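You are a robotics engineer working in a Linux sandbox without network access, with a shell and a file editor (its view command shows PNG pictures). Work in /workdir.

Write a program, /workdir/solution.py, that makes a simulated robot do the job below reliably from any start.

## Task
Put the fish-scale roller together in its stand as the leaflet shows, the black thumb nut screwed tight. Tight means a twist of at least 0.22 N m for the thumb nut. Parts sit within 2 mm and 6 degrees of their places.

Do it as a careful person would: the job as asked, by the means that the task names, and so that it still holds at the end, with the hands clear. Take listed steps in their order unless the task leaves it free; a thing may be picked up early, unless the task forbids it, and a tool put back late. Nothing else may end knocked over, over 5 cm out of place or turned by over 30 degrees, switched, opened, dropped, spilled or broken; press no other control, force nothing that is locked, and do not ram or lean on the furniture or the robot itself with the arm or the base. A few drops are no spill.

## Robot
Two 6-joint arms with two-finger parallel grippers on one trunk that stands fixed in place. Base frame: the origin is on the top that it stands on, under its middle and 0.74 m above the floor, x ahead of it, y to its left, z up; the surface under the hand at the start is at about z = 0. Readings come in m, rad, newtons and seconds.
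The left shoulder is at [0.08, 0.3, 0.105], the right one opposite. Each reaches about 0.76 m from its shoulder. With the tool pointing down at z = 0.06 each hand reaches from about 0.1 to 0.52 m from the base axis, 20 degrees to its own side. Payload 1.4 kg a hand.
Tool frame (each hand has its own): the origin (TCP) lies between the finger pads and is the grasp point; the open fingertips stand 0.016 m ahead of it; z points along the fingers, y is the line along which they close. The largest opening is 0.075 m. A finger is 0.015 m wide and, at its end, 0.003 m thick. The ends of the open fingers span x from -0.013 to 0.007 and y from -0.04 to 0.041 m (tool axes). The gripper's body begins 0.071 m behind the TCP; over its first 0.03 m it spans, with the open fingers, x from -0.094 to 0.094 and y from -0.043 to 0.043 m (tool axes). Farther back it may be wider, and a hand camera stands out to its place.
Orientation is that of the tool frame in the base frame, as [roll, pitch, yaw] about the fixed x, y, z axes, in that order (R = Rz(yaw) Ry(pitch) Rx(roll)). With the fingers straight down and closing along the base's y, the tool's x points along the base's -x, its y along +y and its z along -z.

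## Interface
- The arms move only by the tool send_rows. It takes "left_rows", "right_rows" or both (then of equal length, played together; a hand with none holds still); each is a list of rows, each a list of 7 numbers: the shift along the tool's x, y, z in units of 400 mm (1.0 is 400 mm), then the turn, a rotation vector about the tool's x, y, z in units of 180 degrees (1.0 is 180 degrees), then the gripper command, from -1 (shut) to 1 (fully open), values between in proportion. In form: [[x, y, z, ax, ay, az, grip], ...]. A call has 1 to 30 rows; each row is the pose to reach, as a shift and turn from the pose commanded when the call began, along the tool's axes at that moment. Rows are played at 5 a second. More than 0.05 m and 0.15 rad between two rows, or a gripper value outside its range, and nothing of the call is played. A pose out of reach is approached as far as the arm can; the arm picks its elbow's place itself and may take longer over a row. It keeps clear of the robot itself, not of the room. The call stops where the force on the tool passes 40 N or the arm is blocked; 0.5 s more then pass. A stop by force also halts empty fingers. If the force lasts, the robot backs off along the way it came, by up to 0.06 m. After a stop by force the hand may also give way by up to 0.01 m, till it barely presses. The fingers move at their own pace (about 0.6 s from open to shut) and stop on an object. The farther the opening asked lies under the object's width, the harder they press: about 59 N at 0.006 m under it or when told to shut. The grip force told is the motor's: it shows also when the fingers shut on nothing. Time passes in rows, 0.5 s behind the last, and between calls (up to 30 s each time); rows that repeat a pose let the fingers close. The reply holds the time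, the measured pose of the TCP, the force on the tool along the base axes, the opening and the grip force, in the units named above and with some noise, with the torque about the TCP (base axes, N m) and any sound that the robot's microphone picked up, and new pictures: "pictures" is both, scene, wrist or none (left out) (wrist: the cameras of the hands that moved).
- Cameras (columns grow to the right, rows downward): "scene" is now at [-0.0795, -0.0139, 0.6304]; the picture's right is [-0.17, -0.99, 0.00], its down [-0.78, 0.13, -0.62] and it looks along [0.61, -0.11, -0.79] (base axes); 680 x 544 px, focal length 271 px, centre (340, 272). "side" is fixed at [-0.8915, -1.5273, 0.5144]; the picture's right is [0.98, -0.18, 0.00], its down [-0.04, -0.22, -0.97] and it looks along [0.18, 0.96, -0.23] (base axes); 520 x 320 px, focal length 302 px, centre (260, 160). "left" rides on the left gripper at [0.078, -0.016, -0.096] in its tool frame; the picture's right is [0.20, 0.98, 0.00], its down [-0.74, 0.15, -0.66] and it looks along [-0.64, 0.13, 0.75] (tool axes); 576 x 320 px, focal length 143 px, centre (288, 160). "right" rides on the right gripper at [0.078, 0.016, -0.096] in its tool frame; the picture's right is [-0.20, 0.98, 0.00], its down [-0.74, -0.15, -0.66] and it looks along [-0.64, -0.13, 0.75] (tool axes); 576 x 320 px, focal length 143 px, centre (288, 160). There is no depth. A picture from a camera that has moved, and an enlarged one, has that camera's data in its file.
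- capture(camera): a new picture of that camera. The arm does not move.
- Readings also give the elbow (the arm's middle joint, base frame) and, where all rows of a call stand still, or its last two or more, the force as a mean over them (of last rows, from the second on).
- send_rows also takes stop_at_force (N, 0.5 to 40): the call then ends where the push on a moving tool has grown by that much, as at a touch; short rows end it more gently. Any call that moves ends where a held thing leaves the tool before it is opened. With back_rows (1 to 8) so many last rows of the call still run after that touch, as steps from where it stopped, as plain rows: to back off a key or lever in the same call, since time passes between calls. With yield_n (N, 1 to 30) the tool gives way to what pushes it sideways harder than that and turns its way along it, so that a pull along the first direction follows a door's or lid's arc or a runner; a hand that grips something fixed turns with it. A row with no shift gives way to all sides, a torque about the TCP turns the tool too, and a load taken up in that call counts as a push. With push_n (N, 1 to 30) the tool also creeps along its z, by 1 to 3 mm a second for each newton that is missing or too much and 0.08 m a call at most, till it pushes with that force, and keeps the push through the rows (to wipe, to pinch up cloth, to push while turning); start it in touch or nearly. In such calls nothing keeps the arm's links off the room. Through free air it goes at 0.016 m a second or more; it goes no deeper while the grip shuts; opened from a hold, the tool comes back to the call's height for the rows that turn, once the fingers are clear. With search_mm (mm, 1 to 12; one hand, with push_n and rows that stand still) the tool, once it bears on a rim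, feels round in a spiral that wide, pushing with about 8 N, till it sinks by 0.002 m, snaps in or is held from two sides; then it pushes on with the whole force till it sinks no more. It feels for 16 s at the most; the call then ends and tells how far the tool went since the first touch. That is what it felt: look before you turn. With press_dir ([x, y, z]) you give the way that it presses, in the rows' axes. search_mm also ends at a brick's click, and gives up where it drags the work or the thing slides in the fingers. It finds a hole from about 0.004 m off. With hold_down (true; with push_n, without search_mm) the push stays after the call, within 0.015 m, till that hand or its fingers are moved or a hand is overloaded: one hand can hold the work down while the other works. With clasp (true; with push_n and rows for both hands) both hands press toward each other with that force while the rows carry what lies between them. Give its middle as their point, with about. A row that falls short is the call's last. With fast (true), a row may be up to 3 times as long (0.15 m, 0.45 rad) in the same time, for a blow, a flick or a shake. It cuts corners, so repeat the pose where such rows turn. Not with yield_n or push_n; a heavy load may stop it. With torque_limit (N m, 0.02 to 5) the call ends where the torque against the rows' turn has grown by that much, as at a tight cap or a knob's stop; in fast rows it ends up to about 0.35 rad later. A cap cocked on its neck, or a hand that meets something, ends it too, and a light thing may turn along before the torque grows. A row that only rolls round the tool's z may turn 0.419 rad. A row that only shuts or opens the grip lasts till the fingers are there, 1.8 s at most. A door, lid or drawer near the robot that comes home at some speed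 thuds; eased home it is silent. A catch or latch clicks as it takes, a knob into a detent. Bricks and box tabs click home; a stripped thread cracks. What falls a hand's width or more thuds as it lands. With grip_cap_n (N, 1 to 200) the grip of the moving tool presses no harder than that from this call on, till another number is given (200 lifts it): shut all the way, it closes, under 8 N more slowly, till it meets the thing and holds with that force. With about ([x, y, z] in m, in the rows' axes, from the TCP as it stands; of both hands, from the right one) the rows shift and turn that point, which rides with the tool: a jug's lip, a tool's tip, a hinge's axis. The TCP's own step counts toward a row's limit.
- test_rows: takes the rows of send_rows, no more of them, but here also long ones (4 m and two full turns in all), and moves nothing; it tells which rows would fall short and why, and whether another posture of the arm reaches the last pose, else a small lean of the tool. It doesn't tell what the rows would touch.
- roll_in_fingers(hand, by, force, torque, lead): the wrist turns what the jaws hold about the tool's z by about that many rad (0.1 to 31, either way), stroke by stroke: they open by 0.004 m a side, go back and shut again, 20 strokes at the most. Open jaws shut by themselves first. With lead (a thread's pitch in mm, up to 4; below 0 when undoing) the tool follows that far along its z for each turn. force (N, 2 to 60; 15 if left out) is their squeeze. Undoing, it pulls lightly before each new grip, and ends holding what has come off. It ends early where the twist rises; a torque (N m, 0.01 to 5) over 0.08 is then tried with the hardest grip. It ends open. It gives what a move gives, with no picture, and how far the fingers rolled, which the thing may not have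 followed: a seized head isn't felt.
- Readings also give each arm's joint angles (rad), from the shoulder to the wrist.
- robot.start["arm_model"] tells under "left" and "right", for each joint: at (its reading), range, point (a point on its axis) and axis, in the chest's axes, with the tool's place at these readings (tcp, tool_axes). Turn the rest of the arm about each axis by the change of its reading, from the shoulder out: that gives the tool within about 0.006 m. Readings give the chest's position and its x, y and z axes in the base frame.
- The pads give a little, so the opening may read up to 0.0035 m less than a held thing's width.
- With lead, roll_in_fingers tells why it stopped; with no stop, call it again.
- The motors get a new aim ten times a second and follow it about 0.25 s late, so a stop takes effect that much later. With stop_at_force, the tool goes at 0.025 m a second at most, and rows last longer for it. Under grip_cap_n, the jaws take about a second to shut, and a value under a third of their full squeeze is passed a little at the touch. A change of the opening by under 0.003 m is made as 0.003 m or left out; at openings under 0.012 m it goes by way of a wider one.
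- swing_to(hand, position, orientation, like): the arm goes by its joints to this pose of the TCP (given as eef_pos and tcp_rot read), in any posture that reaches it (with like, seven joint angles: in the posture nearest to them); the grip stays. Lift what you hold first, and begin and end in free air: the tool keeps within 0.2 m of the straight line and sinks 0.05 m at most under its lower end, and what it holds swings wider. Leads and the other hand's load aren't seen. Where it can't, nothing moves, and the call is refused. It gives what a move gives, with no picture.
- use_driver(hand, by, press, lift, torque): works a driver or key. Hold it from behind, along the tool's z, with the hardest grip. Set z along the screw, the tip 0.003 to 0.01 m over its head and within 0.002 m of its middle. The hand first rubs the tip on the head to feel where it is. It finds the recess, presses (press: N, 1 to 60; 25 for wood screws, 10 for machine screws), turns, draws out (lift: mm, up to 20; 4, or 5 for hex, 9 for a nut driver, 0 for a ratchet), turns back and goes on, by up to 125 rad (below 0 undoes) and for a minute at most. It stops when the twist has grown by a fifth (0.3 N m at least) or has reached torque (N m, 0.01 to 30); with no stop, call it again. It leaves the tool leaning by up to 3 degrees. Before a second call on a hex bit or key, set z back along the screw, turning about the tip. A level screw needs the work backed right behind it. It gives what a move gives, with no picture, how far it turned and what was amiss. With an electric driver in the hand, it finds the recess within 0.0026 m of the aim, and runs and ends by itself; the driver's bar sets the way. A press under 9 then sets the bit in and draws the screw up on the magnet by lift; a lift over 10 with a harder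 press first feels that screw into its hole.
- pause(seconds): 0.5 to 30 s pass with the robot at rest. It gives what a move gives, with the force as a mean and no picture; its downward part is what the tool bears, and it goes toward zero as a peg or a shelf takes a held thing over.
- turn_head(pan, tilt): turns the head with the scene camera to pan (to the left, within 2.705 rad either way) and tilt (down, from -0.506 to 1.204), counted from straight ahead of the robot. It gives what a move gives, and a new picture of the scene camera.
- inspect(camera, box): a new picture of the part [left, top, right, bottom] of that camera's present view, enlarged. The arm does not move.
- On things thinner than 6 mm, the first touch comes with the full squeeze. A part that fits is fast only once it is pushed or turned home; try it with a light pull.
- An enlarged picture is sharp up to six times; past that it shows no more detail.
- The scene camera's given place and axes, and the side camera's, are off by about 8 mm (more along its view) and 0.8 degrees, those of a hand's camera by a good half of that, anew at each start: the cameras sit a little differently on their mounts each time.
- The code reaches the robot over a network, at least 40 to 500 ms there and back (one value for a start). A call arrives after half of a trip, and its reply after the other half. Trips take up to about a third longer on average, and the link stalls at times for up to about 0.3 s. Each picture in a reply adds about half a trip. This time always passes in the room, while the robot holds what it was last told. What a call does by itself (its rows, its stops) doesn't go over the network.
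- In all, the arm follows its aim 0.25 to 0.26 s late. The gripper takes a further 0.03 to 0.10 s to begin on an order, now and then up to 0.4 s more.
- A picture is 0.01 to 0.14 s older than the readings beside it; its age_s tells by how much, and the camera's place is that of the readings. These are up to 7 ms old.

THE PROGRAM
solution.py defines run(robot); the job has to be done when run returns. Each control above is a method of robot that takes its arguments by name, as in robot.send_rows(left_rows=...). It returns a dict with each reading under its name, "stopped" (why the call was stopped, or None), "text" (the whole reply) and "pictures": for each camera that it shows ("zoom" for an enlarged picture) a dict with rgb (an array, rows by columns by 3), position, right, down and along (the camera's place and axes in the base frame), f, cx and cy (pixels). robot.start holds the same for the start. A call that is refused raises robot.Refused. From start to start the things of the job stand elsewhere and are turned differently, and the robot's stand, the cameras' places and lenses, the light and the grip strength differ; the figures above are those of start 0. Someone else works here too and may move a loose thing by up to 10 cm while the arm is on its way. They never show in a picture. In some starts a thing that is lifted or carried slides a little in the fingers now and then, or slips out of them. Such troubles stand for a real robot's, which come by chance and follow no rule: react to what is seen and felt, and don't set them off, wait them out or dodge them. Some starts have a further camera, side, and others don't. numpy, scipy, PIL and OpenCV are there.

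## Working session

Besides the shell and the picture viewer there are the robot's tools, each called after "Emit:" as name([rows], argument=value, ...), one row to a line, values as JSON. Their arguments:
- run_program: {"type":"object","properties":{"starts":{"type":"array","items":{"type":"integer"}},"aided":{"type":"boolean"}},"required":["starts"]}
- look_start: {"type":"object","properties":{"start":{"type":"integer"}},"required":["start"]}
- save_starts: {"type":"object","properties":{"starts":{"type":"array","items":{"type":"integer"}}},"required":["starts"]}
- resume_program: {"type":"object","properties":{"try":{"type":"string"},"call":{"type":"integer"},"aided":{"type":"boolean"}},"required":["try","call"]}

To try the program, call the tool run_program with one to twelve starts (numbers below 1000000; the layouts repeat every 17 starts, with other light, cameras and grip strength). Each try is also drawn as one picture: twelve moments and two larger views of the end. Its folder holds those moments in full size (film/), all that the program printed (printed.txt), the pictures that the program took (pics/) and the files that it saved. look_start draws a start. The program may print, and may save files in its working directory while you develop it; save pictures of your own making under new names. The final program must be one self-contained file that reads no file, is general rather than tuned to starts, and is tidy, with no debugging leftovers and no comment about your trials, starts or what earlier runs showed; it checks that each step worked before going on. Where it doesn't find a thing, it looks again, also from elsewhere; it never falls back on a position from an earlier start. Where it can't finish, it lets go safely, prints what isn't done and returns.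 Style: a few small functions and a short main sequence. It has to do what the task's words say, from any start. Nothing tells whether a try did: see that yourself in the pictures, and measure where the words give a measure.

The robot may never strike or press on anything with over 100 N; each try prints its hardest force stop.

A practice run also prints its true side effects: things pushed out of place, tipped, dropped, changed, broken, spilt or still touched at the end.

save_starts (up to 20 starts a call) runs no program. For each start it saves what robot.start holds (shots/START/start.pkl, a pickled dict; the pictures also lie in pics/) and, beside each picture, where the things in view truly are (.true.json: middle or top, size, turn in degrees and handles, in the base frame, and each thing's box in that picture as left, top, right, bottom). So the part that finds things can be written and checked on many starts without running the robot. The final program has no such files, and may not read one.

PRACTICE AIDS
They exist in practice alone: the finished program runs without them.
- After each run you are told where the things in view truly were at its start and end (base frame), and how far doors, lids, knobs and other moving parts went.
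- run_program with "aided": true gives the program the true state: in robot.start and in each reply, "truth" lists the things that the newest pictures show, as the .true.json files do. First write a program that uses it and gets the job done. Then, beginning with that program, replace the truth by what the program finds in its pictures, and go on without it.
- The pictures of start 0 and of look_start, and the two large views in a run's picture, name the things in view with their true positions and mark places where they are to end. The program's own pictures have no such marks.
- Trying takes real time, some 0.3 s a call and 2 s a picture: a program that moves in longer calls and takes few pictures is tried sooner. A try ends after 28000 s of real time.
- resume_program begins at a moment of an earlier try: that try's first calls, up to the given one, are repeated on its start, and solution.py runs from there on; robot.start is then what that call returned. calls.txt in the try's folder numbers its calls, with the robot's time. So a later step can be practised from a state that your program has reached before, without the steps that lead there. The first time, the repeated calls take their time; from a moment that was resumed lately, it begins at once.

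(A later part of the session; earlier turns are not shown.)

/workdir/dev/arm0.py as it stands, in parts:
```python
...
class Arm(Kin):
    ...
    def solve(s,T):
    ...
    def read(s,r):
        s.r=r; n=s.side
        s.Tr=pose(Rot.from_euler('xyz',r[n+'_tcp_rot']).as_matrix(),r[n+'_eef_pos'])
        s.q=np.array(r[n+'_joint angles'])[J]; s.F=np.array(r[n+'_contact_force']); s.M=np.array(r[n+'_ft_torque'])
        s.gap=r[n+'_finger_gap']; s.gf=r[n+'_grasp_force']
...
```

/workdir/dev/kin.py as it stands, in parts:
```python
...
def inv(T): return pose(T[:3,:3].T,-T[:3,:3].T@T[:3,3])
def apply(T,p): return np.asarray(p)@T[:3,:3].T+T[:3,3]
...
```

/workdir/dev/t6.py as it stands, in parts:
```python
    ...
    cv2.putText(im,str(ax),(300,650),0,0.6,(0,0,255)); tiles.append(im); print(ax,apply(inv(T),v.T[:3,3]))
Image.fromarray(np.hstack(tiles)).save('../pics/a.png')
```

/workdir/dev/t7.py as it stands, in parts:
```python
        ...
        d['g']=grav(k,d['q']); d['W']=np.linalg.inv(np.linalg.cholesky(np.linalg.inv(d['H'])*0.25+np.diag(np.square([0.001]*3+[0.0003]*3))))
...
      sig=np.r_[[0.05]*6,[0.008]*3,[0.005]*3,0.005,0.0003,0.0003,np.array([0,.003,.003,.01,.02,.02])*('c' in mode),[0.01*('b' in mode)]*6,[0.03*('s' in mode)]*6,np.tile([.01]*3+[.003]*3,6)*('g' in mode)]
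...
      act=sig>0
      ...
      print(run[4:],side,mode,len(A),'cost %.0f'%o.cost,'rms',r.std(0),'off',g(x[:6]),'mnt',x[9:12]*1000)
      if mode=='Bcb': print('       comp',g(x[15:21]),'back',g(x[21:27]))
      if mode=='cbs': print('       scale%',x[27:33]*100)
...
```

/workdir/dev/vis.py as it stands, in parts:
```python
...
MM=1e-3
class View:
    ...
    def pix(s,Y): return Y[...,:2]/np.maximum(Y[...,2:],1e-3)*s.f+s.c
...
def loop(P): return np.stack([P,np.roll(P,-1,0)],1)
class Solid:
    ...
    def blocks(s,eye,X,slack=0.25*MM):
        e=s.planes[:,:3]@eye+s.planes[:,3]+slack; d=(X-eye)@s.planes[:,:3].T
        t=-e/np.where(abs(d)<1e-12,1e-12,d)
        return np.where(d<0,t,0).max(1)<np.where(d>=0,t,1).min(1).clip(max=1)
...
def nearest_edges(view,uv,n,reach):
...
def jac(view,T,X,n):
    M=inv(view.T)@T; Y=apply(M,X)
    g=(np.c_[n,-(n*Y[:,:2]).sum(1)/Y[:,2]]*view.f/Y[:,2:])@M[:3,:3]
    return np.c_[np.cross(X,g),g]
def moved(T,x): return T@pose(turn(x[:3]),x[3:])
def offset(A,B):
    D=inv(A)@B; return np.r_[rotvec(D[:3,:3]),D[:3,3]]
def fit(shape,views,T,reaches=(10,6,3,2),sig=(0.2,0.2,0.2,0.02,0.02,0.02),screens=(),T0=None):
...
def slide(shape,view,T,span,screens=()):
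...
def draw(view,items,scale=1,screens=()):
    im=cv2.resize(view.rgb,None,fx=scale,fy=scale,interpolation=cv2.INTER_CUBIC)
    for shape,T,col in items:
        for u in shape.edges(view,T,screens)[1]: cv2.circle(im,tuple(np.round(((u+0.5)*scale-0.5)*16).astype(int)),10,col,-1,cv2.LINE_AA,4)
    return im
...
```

Emit:
run_program(starts=[3,12], aided=true)

```text
start 3: the program ran to its end; ended at 297 s after 172 calls; force stops 0; side effects: none; picture: runs/007_start3/film.png
truly, at the start (base frame, m): roller stand middle [0.221, 0.172, 0.023], turned -23.0 degrees; roller handle middle [0.566, 0.039, 0.016], turned 13.0 degrees; stitch disc middle [0.388, -0.12, 0.022], turned -77.0 degrees; narrow spacer middle [0.301, -0.032, 0.023], turned -77.0 degrees; scale drum middle [0.24, -0.245, 0.02], turned -5.0 degrees; wide spacer middle [0.293, -0.2, 0.02], turned 100.0 degrees; stitch disc middle [0.364, -0.017, 0.022], turned -77.0 degrees; thumb nut middle [0.131, -0.034, 0.01], turned -49.0 degrees; leaflet middle [0.58, 0.273, 0.133], turned -79.0 degrees; roller pan middle [0.358, -0.08, 0.016], turned -77.0 degrees; sprinkles jar middle [0.379, -0.568, 0.035], turned -82.0 degrees; pond cake middle [0.41, 0.25, -0.221], turned -77.0 degrees; garnish pan middle [0.482, -0.062, -0.247], turned -77.0 degrees
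truly, at the end (base frame, m): roller stand middle [0.221, 0.172, 0.023], turned -23.0 degrees; roller handle middle [0.566, 0.039, 0.016], turned 13.0 degrees; narrow spacer middle [0.301, -0.032, 0.023], turned -77.0 degrees; scale drum middle [0.24, -0.245, 0.02], turned -5.0 degrees; wide spacer middle [0.293, -0.2, 0.02], turned 100.0 degrees; stitch disc middle [0.364, -0.017, 0.022], turned -77.0 degrees; thumb nut middle [0.131, -0.034, 0.01], turned -49.0 degrees; roller pan middle [0.358, -0.08, 0.016], turned -77.0 degrees; leaflet middle [0.58, 0.273, 0.133], turned -79.0 degrees

start 12: the program ran to its end; ended at 342 s after 168 calls; force stops 0; side effects: none; picture: runs/007_start12/film.png
truly, at the start (base frame, m): roller stand middle [0.236, 0.151, 0.023], turned 143.0 degrees; roller handle middle [0.474, -0.135, 0.09], turned -168.0 degrees; stitch disc middle [0.387, -0.118, 0.022], turned -77.0 degrees; narrow spacer middle [0.3, -0.03, 0.023], turned -77.0 degrees; scale drum middle [0.194, -0.16, 0.021], turned 172.0 degrees; wide spacer middle [0.299, -0.171, 0.016], turned 10.0 degrees; stitch disc middle [0.364, -0.016, 0.022], turned -77.0 degrees; thumb nut middle [0.116, -0.077, 0.01], turned -142.0 degrees; leaflet middle [0.561, 0.307, 0.133], turned -78.0 degrees; roller pan middle [0.358, -0.079, 0.016], turned -77.0 degrees; sprinkles jar middle [0.375, -0.567, 0.035], turned -82.0 degrees
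truly, at the end (base frame, m): roller stand middle [0.236, 0.151, 0.023], turned 143.0 degrees; roller handle middle [0.474, -0.135, 0.09], turned -168.0 degrees; stitch disc middle [0.387, -0.118, 0.022], turned -77.0 degrees; narrow spacer middle [0.3, -0.03, 0.023], turned -77.0 degrees; scale drum middle [0.194, -0.16, 0.021], turned 172.0 degrees; wide spacer middle [0.299, -0.171, 0.016], turned 10.0 degrees; stitch disc middle [0.364, -0.016, 0.022], turned -77.0 degrees; thumb nut middle [0.116, -0.077, 0.01], turned -142.0 degrees; roller pan middle [0.358, -0.079, 0.016], turned -77.0 degrees; leaflet middle [0.561, 0.307, 0.133], turned -78.0 degrees
```

```bash
cd /workdir/dev; python3 - <<'EOF'
s=open('t7.py').read()
s=s.replace("for mode in('','c','cb','cbs','cbg'):","for mode in('B','Bcb','cbg'):")
s=s.replace("np.tile([.01]*3+[.003]*3,6)*('g' in mode)]","np.tile([.01]*3+[.003]*3,6)*('g' in mode)]\n      if 'B' in mode or 'g' in mode: sig[33:39]=[.02,.02,0,.01,.01,.01]")
s=s.replace("if mode=='cb':","if mode=='Bcb':")
s=s.replace("if mode=='cbg': print('       geo',(x[33:].reshape(6,6)*([57.3]*3+[1000]*3)).round(1).tolist())","if mode in('B','cbg'): print('       geo',(x[33:].reshape(6,6)*([57.3]*3+[1000]*3)).round(1).tolist()[:1 if mode=='B' else 6])")
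s=s.replace(",'S',x[12:15]*[57,1000,1000])",")")
open('t7.py','w').write(s)
EOF
python3 t7.py 006_start16 007_start3 007_start12
```

```text
start16 left B 26 cost 269 rms [0.19 0.17 0.1  0.61 0.5  0.79] off [-0.47  0.91 -0.54  0.35 -3.15  2.69] mnt [4.46 0.64 2.25]
       geo [[0.3, -1.4, 0.0, 0.5, 7.2, -5.0]]
start16 left Bcb 26 cost 128 rms [0.14 0.12 0.08 0.46 0.39 0.48] off [-0.53  0.77 -2.71  0.98 -3.27  2.68] mnt [ 4.2  -0.32  2.99]
       comp [ 0.    0.1   0.28 -0.03  0.55 -0.37] back [-0.07  0.02 -0.02 -0.02  0.02 -0.03]
start16 left cbg 26 cost 107 rms [0.12 0.12 0.07 0.43 0.35 0.41] off [-0.61  0.4  -2.82  0.96 -3.02  2.43] mnt [4.42 0.42 2.22]
       geo [[0.3, -1.5, 0.0, 1.4, 7.0, -7.6], [0.1, 0.0, 0.0, -2.2, 0.1, -0.7], [-0.0, -0.1, -0.1, 0.4, 0.1, -0.9], [-0.0, 0.0, -0.1, 0.5, 0.1, 1.0], [-0.1, 0.1, 0.2, 1.5, 0.1, 0.6], [-0.1, -0.0, 0.1, 1.4, -0.4, -0.5]]
start16 right B 26 cost 745 rms [0.22 0.22 0.19 0.74 1.34 1.27] off [-0.31  1.11 -0.05 -4.63  0.78 -0.32] mnt [-2.5  -4.67  2.11]
       geo [[0.1, -1.2, 0.0, -20.0, 3.0, -0.2]]
start16 right Bcb 26 cost 356 rms [0.17 0.17 0.11 0.57 0.65 0.98] off [-0.25  0.44 -0.67 -4.72  0.85 -0.4 ] mnt [-1.47 -5.57  3.91]
       comp [0.   0.08 0.21 0.01 0.61 0.46] back [-0.13 -0.02 -0.03  0.05 -0.06 -0.01]
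start16 right cbg 26 cost 221 rms [0.11 0.13 0.1  0.48 0.59 0.77] off [ 0.63  0.05 -1.42 -3.8   0.96 -0.5 ] mnt [-2.24 -3.19  1.83]
       geo [[0.2, -1.0, 0.0, -18.7, 5.0, 1.7], [0.3, 0.0, 0.0, -1.5, 0.1, 0.2], [-0.4, -0.1, -0.4, -0.4, 0.1, -1.7], [-0.1, -0.2, -0.3, -0.7, 0.1, -0.7], [-0.0, -0.2, -0.1, 0.6, 0.1, -2.0], [-0.0, -0.2, 0.0, 0.6, 0.5, -1.3]]
start3 left B 24 cost 250 rms [0.22 0.21 0.17 0.54 0.53 0.71] off [ 0.28  0.36 -0.32  0.58  0.54 -0.73] mnt [ -1.76   4.59 -11.13]
       geo [[0.1, -1.0, 0.0, 1.7, 0.2, -5.5]]
start3 left Bcb 24 cost 125 rms [0.21 0.14 0.1  0.39 0.42 0.51] off [ 0.23  0.32 -0.72  0.38  0.52 -0.82] mnt [-1.78  2.5  -9.16]
       comp [ 0.    0.15  0.1   0.32  1.   -0.11] back [-0.13 -0.04  0.02 -0.01 -0.06 -0.03]
start3 left cbg 24 cost 103 rms [0.18 0.14 0.09 0.32 0.36 0.48] off [-0.23  0.34 -1.47  0.46  0.25 -0.79] mnt [-1.67  1.54 -8.09]
       geo [[-0.2, -1.4, 0.0, 2.1, -1.1, -1.1], [-0.1, 0.0, 0.0, -0.3, -0.1, -0.1], [-0.1, -0.1, -0.4, 0.6, -0.1, 0.2], [0.1, 0.0, -0.3, -2.4, -0.1, 0.3], [0.0, -0.1, 0.2, 0.4, -0.1, -3.6], [-0.0, -0.0, -0.0, 0.4, 0.5, 2.6]]
start3 right B 23 cost 479 rms [0.24 0.24 0.18 1.3  0.72 0.85] off [ 0.19  1.    0.05 -4.58  0.61  1.38] mnt [ 0.02  5.11 -8.37]
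       geo [[-0.1, -0.8, 0.0, -17.8, -2.6, 1.5]]
start3 right Bcb 23 cost 126 rms [0.1  0.19 0.09 0.53 0.45 0.45] off [ 0.29 -0.09  0.44 -4.54  0.51  1.37] mnt [ 1.41  3.44 -5.49]
       comp [0.   0.09 0.03 0.22 0.97 0.48] back [-0.12  0.    0.01 -0.01  0.01 -0.01]
start3 right cbg 23 cost 95 rms [0.09 0.19 0.09 0.51 0.33 0.35] off [ 0.75 -0.01 -0.34 -3.96  0.58  1.17] mnt [ 1.25  3.01 -4.67]
       geo [[0.2, -0.7, 0.0, -15.2, -0.6, 3.2], [-0.0, -0.0, 0.0, -1.4, -0.4, 0.3], [-0.0, -0.0, -0.3, -0.4, -0.4, -1.1], [-0.1, -0.2, -0.1, -0.6, -0.4, -1.0], [-0.0, -0.2, -0.3, 0.2, -0.4, -1.2], [-0.0, 0.1, -0.0, 0.2, 0.4, 2.0]]
start12 left B 25 cost 372 rms [0.22 0.21 0.12 0.83 0.95 0.71] off [0.77 0.08 0.2  2.64 1.21 3.04] mnt [-4.04  2.53  6.57]
       geo [[-0.0, -0.5, 0.0, 10.4, 3.0, -3.9]]
start12 left Bcb 25 cost 255 rms [0.18 0.18 0.1  0.68 0.79 0.58] off [ 0.7   0.35 -2.4   3.23  1.15  3.04] mnt [-3.98  1.37  7.55]
       comp [0.   0.08 0.34 0.02 0.75 1.4 ] back [-0.11 -0.04 -0.04  0.01 -0.01  0.07]
start12 left cbg 25 cost 187 rms [0.18 0.16 0.11 0.54 0.6  0.56] off [ 0.9  -0.44 -2.25  3.24  1.08  2.88] mnt [-4.08  2.79  6.22]
       geo [[-0.1, -0.7, 0.0, 10.9, 3.5, -5.7], [0.2, -0.0, -0.0, 0.5, -0.4, -0.5], [0.3, -0.1, 0.4, 0.2, -0.4, -0.5], [-0.1, 0.1, 0.2, -0.3, -0.4, 1.4], [0.0, 0.2, -0.4, 1.4, -0.4, -1.3], [0.0, -0.2, 0.1, 1.4, -0.2, -1.0]]
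start12 right B 25 cost 462 rms [0.18 0.23 0.22 1.24 0.49 0.78] off [-0.23  0.49  0.27  4.37 -0.43 -2.51] mnt [2.93 2.49 1.74]
       geo [[-0.5, -1.1, 0.0, 18.7, 2.0, -6.0]]
start12 right Bcb 25 cost 135 rms [0.09 0.2  0.08 0.56 0.4  0.56] off [-0.33  0.21  0.21  4.2  -0.76 -2.56] mnt [3.66 1.03 4.54]
       comp [0.   0.06 0.02 0.37 1.31 0.36] back [-0.16  0.01  0.02 -0.01  0.01 -0.06]
start12 right cbg 25 cost 102 rms [0.09 0.19 0.08 0.44 0.28 0.53] off [-0.03  0.4   0.58  3.6  -0.48 -2.27] mnt [3.58 1.96 3.5 ]
       geo [[-0.2, -1.2, 0.0, 20.0, 0.9, -2.6], [-0.1, 0.0, 0.0, 0.6, -0.1, -0.3], [0.1, 0.0, -0.2, -0.4, -0.1, -0.8], [0.2, 0.1, -0.2, -1.0, -0.1, 0.7], [0.0, 0.1, 0.3, -0.6, -0.1, -1.2], [0.0, -0.1, 0.1, -0.5, 0.1, -0.5]]
```

```bash
cd /workdir/dev; cat > geo.py <<'EOF'
from vis import *
from scipy.optimize import least_squares
def project_segs(shape,view,T):
    M=inv(view.T)@T; segs=[]
    for so in shape.solids:
        i=cv2.convexHull(view.pix(apply(M,so.V)).astype(np.float32),returnPoints=False)[:,0]; segs.append(loop(so.V[i]))
    return [view.pix(apply(M,s)) for s in segs+shape.creases]
def sdist(S,E,n):
    a=S[:,0];d=S[:,1]-a; t=(((E[:,None]-a)*d).sum(2)/(d*d).sum(1).clip(1e-9)).clip(0,1)
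    D=E[:,None]-(a+t[...,None]*d); j=(D*D).sum(2).argmin(1); D=D[np.arange(len(E)),j]
    return np.linalg.norm(D,axis=1)*np.sign((D*n).sum(1))
def joint(make,th,ths,items,poses,psig,reaches=(8,5,3,2,2),verbose=True):
    """items: (view,pose index,extra,screens); make(th,extra)->Shape; poses: world poses of shape"""
    th=np.array(th,float); th0=th.copy(); P0=[p.copy() for p in poses]; n=len(th); ths=np.array(ths,float); psig=np.array(psig)
    for reach in reaches:
        rows=[];rs=[];ws=[];gs=[]
        for v,k,ex,scr in items:
            T=ex.get('pre',np.eye(4))@poses[k]
            sh=make(th,ex); X,uv,nn,g=sh.edges(v,T,scr)
            if len(X)<8: continue
            d,w=nearest_edges(v,uv,nn,reach); Jm=np.zeros((len(d),n+6*len(poses))); Jm[:,n+6*k:n+6*k+6]=jac(v,T,X,nn)
            for i in range(n):
                t2=th.copy(); t2[i]+=0.03; S=project_segs(make(t2,ex),v,T)
                for gi in np.unique(g): Jm[g==gi,i]=-sdist(S[gi],uv[g==gi],nn[g==gi])/0.03
            rows.append(Jm);rs.append(d);ws.append(w);gs.append(g)
        Jm,d,w,g=map(np.concatenate,(rows,rs,ws,gs)); Pm=np.diag(1/np.square(np.r_[ths,np.tile(psig,len(poses))]))
        x0=np.r_[th-th0,np.concatenate([offset(a,b) for a,b in zip(P0,poses)])]; x=np.zeros(len(x0))
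        for sc in np.geomspace(reach/1.5,max(0.5,reach/5),6):
            u=w/(1+((d-Jm@x)/sc)**2)**2/(4*sc*sc); H=Jm.T@(Jm*u[:,None]); x=np.linalg.solve(H+Pm,Jm.T@(u*d)-Pm@x0)
        th+=x[:n]; poses=[moved(p,x[n+6*k:n+6*k+6]) for k,p in enumerate(poses)]
    r=d-Jm@x
    if verbose: print('th',th.round(2).tolist(),'\nsd',np.sqrt(np.diag(np.linalg.inv(H+Pm)))[:n].round(2).tolist(),'\ninliers by group',{int(i):round(float(np.mean((abs(r[g==i])<0.7)*(w[g==i]>0.2))),2) for i in np.unique(g)})
    return th,poses
EOF
cat > t8.py <<'EOF'
from geo import *
import pickle
from PIL import Image
np.set_printoptions(precision=2,suppress=True,linewidth=170)
def make(th,ex):
    xf,xa,xb,t0,t1,t2,zb,xo,pad=th; h=ex['gap']*500; S=[]
    for s in(1,-1):
        P=lambda L:np.array([[x,s*(h+y),z] for x,y,z in L])*MM
        S.append(Solid(P([(xf,pad,16),(xa,pad,16),(xf+xo,t0,16),(xa,t0,16),(xf,pad,zb),(xf+xo,t1,zb),(xb,pad,zb),(xb,3,zb)])))
        S.append(Solid(P([(xf,pad,zb),(xf+xo,t1,zb),(xb,pad,zb),(xb,3,zb),(xf,pad,-30),(xf+xo,t2,-30),(xb+(xb-xa)*(zb+30)/(16-zb),pad,-30)])))
    return Outline(S)
class Outline(Shape):
    def edges(s,view,T,screens=(),gap=3):
        X,uv,n,g=super().edges(view,T,screens,gap); eye=apply(inv(T),view.T[:3,3]); ok=X[:,2]>-0.028
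        for i,so in enumerate(s.solids): ok&=~(so.blocks(eye,X+(X-eye),0.05*MM)&(g!=i))
        ok&=~((g%2==0)&(X[:,2]<s.solids[0].V[:,2].min()+1e-5))&~((g%2==1)&(X[:,2]>s.solids[0].V[:,2].min()-1e-5))
        return X[ok],uv[ok],n[ok],g[ok]
items=[];poses=[];names=[]
for s in(3,16):
    L=[l for l in pickle.load(open(f'../runs/005_start{s}/log.pkl','rb')) if l['tag']=='own']
    for side in('left','right'):
        for l in L:
            if l['side']==side and l['gap']>0.02: items.append((View(l['p'],inv(l['T'])@l['C']),len(poses),dict(gap=l['gap']),()))
        poses.append(np.eye(4)); names.append((s,side))
th=[7.5,-4,-30,2.5,7,16,-7,0,0]
for k in range(len(poses)):
    v,_,ex,_=[i for i in items if i[1]==k][0]
    T,_=slide(make(th,ex),v,poses[k],0.008); poses[k]=fit(make(th,ex),[v],T,(16,10,6),sig=[0.004]*3+[0.005]*3)[0]
th,poses=joint(make,th,[0.5,3,5,1,3,4,4,0.5,0.01],items,poses,[0.004]*3+[0.005]*3,(10,8,6,4,3,2,2))
for n,p in zip(names,poses): print(n,offset(np.eye(4),p)*([57.3]*3+[1000]*3))
ims=[draw(v,[(make(th,ex),poses[k],(255,0,0))],1.6) for v,k,ex,_ in (items[0],items[1],items[6],items[7])]
Image.fromarray(np.vstack([np.hstack(ims[:2]),np.hstack(ims[2:])])).save('../pics/a.png')
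EOF
python3 t8.py
```

```text
th [7.52, -4.61, -24.67, 2.52, 7.45, 15.36, -11.14, 0.66, -0.0] 
sd [0.38, 0.44, 0.44, 0.07, 0.08, 0.11, 0.26, 0.18, 0.01] 
inliers by group {0: 0.89, 1: 0.63, 2: 0.91, 3: 0.65}
(3, 'left') [ 0.28 -0.16 -0.16 -1.17 -0.24 -1.57]
(3, 'right') [ 0.15  0.1   0.1  -1.45  0.91 -2.18]
(16, 'left') [ 0.05 -0.   -0.12 -1.74 -1.61 -1.8 ]
(16, 'right') [ 0.06  0.05 -0.36 -0.95  1.62 -2.28]
```

View /workdir/pics/a.png

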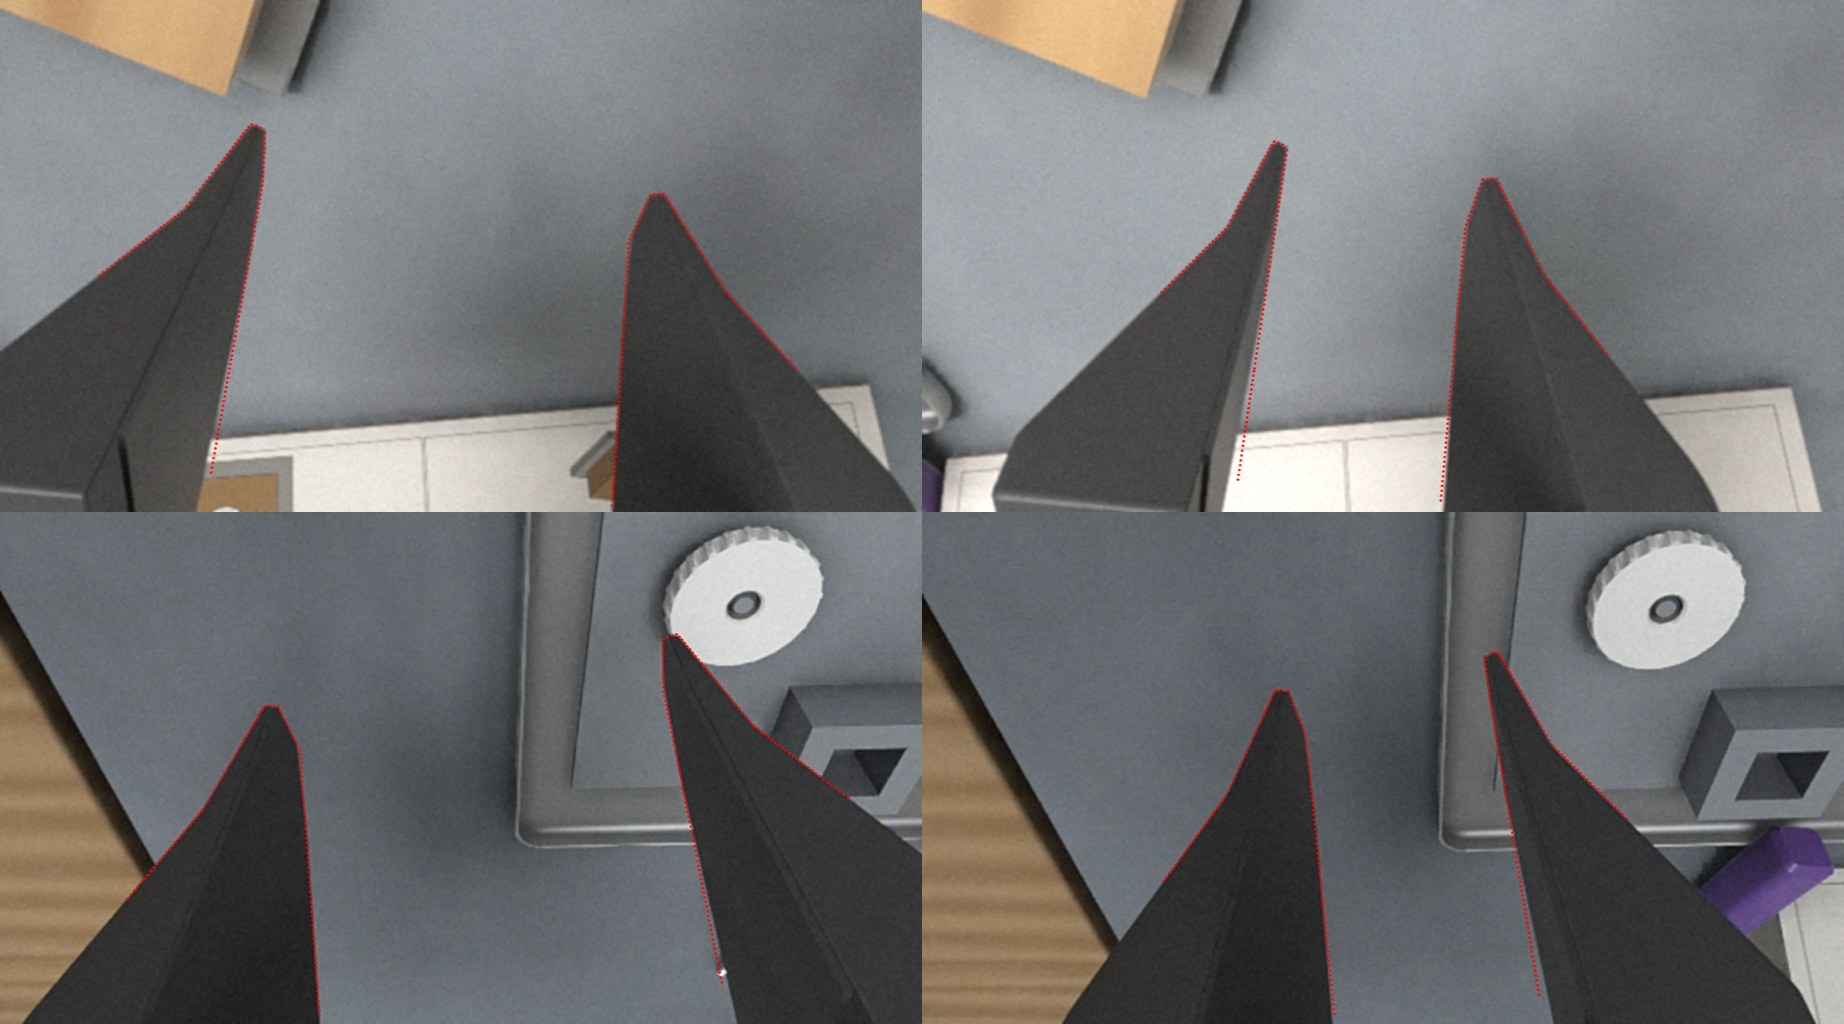

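```bash
cd /workdir; ls; ls dev runs; cat dev/kin.py; cat dev/vis.py
```

```text
dev
pics
runs
shots
show.py
solution.py
start0
dev:
arm0.py
base1.py
e1.py
e2.py
e3.py
e4.py
fit_003_start0.pkl
fit_004_start12.pkl
fit_004_start16.pkl
fit_004_start3.pkl
fit_004_start8.pkl
geo.py
kin.py
quad.py
t1.py
t2.py
t3.py
t4.py
t5.py
t6.py
t7.py
t8.py
vis.py

runs:
002_start0
003_start0
004_start12
004_start16
004_start3
004_start8
005_start16
005_start3
005_start7
006_start16
006_start3
007_start12
007_start3
import numpy as np
from scipy.spatial.transform import Rotation as Rot
UP=np.array([0,0,1.0])
def unit(v):
    v=np.asarray(v,float); return v/np.linalg.norm(v,axis=-1,keepdims=True)
def turn(v):
    x,y,z=v; a=np.sqrt(x*x+y*y+z*z)
    if a<1e-12: return np.eye(3)
    K=np.array([[0,-z,y],[z,0,-x],[-y,x,0]])/a
    return np.eye(3)+np.sin(a)*K+(1-np.cos(a))*K@K
def rotvec(R): return Rot.from_matrix(R).as_rotvec()
def pose(R=np.eye(3),p=(0,0,0)):
    T=np.eye(4); T[:3,:3]=R; T[:3,3]=p; return T
def inv(T): return pose(T[:3,:3].T,-T[:3,:3].T@T[:3,3])
def apply(T,p): return np.asarray(p)@T[:3,:3].T+T[:3,3]
J=[0,1,3,4,5,6]
class Kin:
    def __init__(s,start,side):
        m=start['arm_model'][side]; c=np.array(start['chest position'])
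        s.at=np.array(m['at'])[J]; s.lo,s.hi=np.array(m['range'])[J].T
        s.pt=np.array(m['point'])[J]+c; s.ax=unit(np.array(m['axis'])[J])
        s.T0=pose(Rot.from_matrix(np.array(m['tool_axes']).T).as_matrix(),np.array(m['tcp'])+c)
    def fk(s,q,full=False):
        T=np.eye(4); P=[];A=[]
        for p,a,d in zip(s.pt,s.ax,q-s.at):
            P.append(apply(T,p));A.append(T[:3,:3]@a)
            R=turn(a*d); T=T@pose(R,p-R@p)
        T=T@s.T0
        return (T,np.array(P),np.array(A)) if full else T
    def ik(s,T,q=None):
        if q is None:
            q=s.at.copy(); d=T[:3,3]-s.pt[0]; q[0]=np.arctan2(d[1],d[0])*s.ax[0][2]
        q=q.copy()
        for i in range(40):
            F,P,A=s.fk(q,True)
            e=np.r_[T[:3,3]-F[:3,3],0.2*rotvec(T[:3,:3]@F[:3,:3].T)]
            if np.linalg.norm(e)<1e-4: return q
            Jm=np.c_[np.cross(A,F[:3,3]-P),0.2*A].T
            dq=np.linalg.solve(Jm.T@Jm+1e-4*np.eye(6),Jm.T@e)
            q=q+dq*min(1,0.5/np.abs(dq).max())
        return None
DOWN=np.diag([-1.,1,-1])
def tool(az,lean,roll=0):
    return turn(UP*az)@turn([0,-lean,0])@DOWN@turn([0,0,roll])
import cv2
from scipy.spatial import ConvexHull
from kin import *
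MM=1e-3
class View:
    def __init__(s,p,T=None):
        s.rgb=np.ascontiguousarray(p['rgb']); s.f=p['f']; s.c=np.array([p['cx'],p['cy']])-0.5
        s.T=pose(Rot.from_matrix(np.array([p['right'],p['down'],p['along']]).T).as_matrix(),p['position']) if T is None else T
        s.lab=cv2.GaussianBlur(cv2.cvtColor(s.rgb.astype(np.float32)/255,cv2.COLOR_RGB2Lab),(0,0),0.7)
        s.size=np.array(s.rgb.shape[1::-1])
    def pix(s,Y): return Y[...,:2]/np.maximum(Y[...,2:],1e-3)*s.f+s.c
    def project(s,X): return s.pix(apply(inv(s.T),X))
    def ray(s,uv):
        d=(np.asarray(uv,float)-s.c)/s.f
        return np.concatenate([d,np.ones_like(d[...,:1])],-1)@s.T[:3,:3].T
    def ground(s,uv,z):
        d=s.ray(uv); return s.T[:3,3]+d*(z-s.T[2,3])/d[...,2:]
    def at(s,uv,img=None):
        uv=np.asarray(uv,np.float32); m=uv.reshape(-1,uv.shape[-2],2)
        o=cv2.remap(s.lab if img is None else img,m[...,0],m[...,1],cv2.INTER_LINEAR,borderMode=cv2.BORDER_REPLICATE)
        return o.reshape(*uv.shape[:-1],-1)
def circle(r,z,n=48,c=(0,0)):
    a=np.arange(n)*2*np.pi/n
    return np.c_[c[0]+r*np.cos(a),c[1]+r*np.sin(a),np.full(n,z)]*MM
def rect(a,b,z,r=0,c=(0,0)):
    k=np.array([[1,1],[-1,1],[-1,-1],[1,-1]]); t=np.linspace(0,np.pi/2,4 if r else 1)
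    P=np.concatenate([k[i]*[a-r,b-r]+r*np.c_[np.cos(t+i*np.pi/2),np.sin(t+i*np.pi/2)] for i in range(4)])
    return np.c_[P+c,np.full(len(P),z)]*MM
def loop(P): return np.stack([P,np.roll(P,-1,0)],1)
class Solid:
    def __init__(s,*rings):
        s.V=np.concatenate(rings); s.planes=np.unique(np.round(ConvexHull(s.V).equations,7),axis=0)
    def blocks(s,eye,X,slack=0.25*MM):
        e=s.planes[:,:3]@eye+s.planes[:,3]+slack; d=(X-eye)@s.planes[:,:3].T
        t=-e/np.where(abs(d)<1e-12,1e-12,d)
        return np.where(d<0,t,0).max(1)<np.where(d>=0,t,1).min(1).clip(max=1)
def rod(r,z0,z1,ch=0,n=48,c=(0,0)):
    return Solid(circle(r-ch,z0,n,c),circle(r,z0+ch,n,c),circle(r,z1-ch,n,c),circle(r-ch,z1,n,c))
def box(a,b,z0,z1,r=0,c=(0,0)): return Solid(rect(a,b,z0,r,c),rect(a,b,z1,r,c))
class Shape:
    def __init__(s,solids,creases=(),hidden=()):
        s.solids=solids; s.creases=list(creases); s.hidden=list(hidden)
    def edges(s,view,T,screens=(),gap=5):
        M=inv(view.T)@T; eye=inv(M)[:3,3]; segs=[]
        for so in s.solids:
            i=cv2.convexHull(view.pix(apply(M,so.V)).astype(np.float32),returnPoints=False)[:,0]
            segs.append(loop(so.V[i]))
        segs+=s.creases
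        g=np.concatenate([np.full(len(x),i) for i,x in enumerate(segs)]); S=np.concatenate(segs)
        uv=view.pix(apply(M,S)); d=uv[:,1]-uv[:,0]; ln=np.linalg.norm(d,axis=1).clip(1e-6,1500); cum=np.cumsum(ln)
        a=np.arange(gap/2,cum[-1],max(gap,cum[-1]/900)); i=np.searchsorted(cum,a); f=1-(cum[i]-a)/ln[i]
        X=S[i,0]+(S[i,1]-S[i,0])*f[:,None]; n=unit(d[i][:,::-1]*[1,-1]+1e-9); Y=apply(M,X); uv=view.pix(Y)
        ok=(uv>3).all(1)&(uv<view.size-4).all(1)&(Y[:,2]>0.01)
        for so in s.solids+s.hidden: ok[ok]=~so.blocks(eye,X[ok])
        for so,P in screens: ok[ok]=~so.blocks(apply(inv(P),view.T[:3,3]),apply(inv(P)@T,X[ok]),-1*MM)
        return X[ok],uv[ok],n[ok],g[i][ok]
WEIGHT=np.array([1,1.5,1.5],np.float32)
def nearest_edges(view,uv,n,reach):
    k=np.arange(-reach-1,reach+1.01,0.5); t=n[:,::-1]*[1,-1]
    pr=sum(view.at(uv[:,None]+k[:,None]*n[:,None]+j*t[:,None]) for j in(-1.2,0,1.2))/3
    g=np.linalg.norm((pr[:,2:]-pr[:,:-2])*WEIGHT,axis=2); k=k[1:-1]
    peak=(g[:,1:-1]>=g[:,:-2])&(g[:,1:-1]>=g[:,2:])
    j=(peak*np.sqrt(g[:,1:-1])*np.exp(-0.7*(k[1:-1]/reach)**2)).argmax(1)+1; r=np.arange(len(j))
    a,b,c=g[r,j-1],g[r,j],g[r,j+1]
    off=k[j]+0.25*np.clip((c-a)/np.maximum(2*b-a-c,1e-6),-1,1)
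    return off,np.clip((b-0.6)/3,0,1)*peak.any(1)
def jac(view,T,X,n):
    M=inv(view.T)@T; Y=apply(M,X)
    g=(np.c_[n,-(n*Y[:,:2]).sum(1)/Y[:,2]]*view.f/Y[:,2:])@M[:3,:3]
    return np.c_[np.cross(X,g),g]
def moved(T,x): return T@pose(turn(x[:3]),x[3:])
def offset(A,B):
    D=inv(A)@B; return np.r_[rotvec(D[:3,:3]),D[:3,3]]
def fit(shape,views,T,reaches=(10,6,3,2),sig=(0.2,0.2,0.2,0.02,0.02,0.02),screens=(),T0=None):
    T0=T if T0 is None else T0; P=np.diag(1/np.square(sig))
    for reach in reaches:
        Js,ds,ws=[],[],[]
        for v in views:
            X,uv,n,_=shape.edges(v,T,screens)
            if len(X)<8: continue
            d,w=nearest_edges(v,uv,n,reach); Js.append(jac(v,T,X,n)); ds.append(d); ws.append(w)
        if not Js: return T,0,P
        Jm,d,w=map(np.concatenate,(Js,ds,ws)); x=np.zeros(6); x0=offset(T0,T)
        for sc in np.geomspace(reach/1.5,max(0.5,reach/5),6):
            u=w/(1+((d-Jm@x)/sc)**2)**2/(4*sc*sc); H=Jm.T@(Jm*u[:,None])
            x=np.linalg.solve(H+P,Jm.T@(u*d)-P@x0)
        T=moved(T,x)
    return T,np.mean((abs(d-Jm@x)<1)*(w>0.2)),H
def slide(shape,view,T,span,screens=()):
    X,uv,n,_=shape.edges(view,T,screens,gap=7)
    if len(X)<8: return T,0
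    depth=apply(inv(view.T)@T,X)[:,2].mean(); R=span*view.f/depth; st=max(1,R/22)
    L=cv2.GaussianBlur(view.lab,(0,0),st*0.8)*WEIGHT
    G=np.dstack([cv2.Sobel(L,-1,1,0),cv2.Sobel(L,-1,0,1)])*st/8
    k=np.arange(-R,R+.1,st); D=np.stack(np.meshgrid(k,k),-1).reshape(-1,2)
    g=view.at(uv[None]+D[:,None],G); gx,gy=g[...,:3],g[...,3:]
    a=np.linalg.norm(gx*n[:,:1]+gy*n[:,1:],axis=2); b=np.linalg.norm(gy*n[:,:1]-gx*n[:,1:],axis=2)
    sc=(np.maximum(a-1.5*b,0)/(a+1.0)).mean(1); j=sc.argmax()
    N=T.copy(); N[:3,3]+=view.T[:3,:2]@D[j]*depth/view.f
    return N,sc[j]
def draw(view,items,scale=1,screens=()):
    im=cv2.resize(view.rgb,None,fx=scale,fy=scale,interpolation=cv2.INTER_CUBIC)
    for shape,T,col in items:
        for u in shape.edges(view,T,screens)[1]: cv2.circle(im,tuple(np.round(((u+0.5)*scale-0.5)*16).astype(int)),10,col,-1,cv2.LINE_AA,4)
    return im
STAND=Shape([box(50,50,-37,0)],[loop(rect(50,50,0)),loop(rect(12.45,12.45,0))])
STAND_TOP=Shape([],[loop(rect(50,50,0)),loop(rect(12.45,12.45,0))])
```

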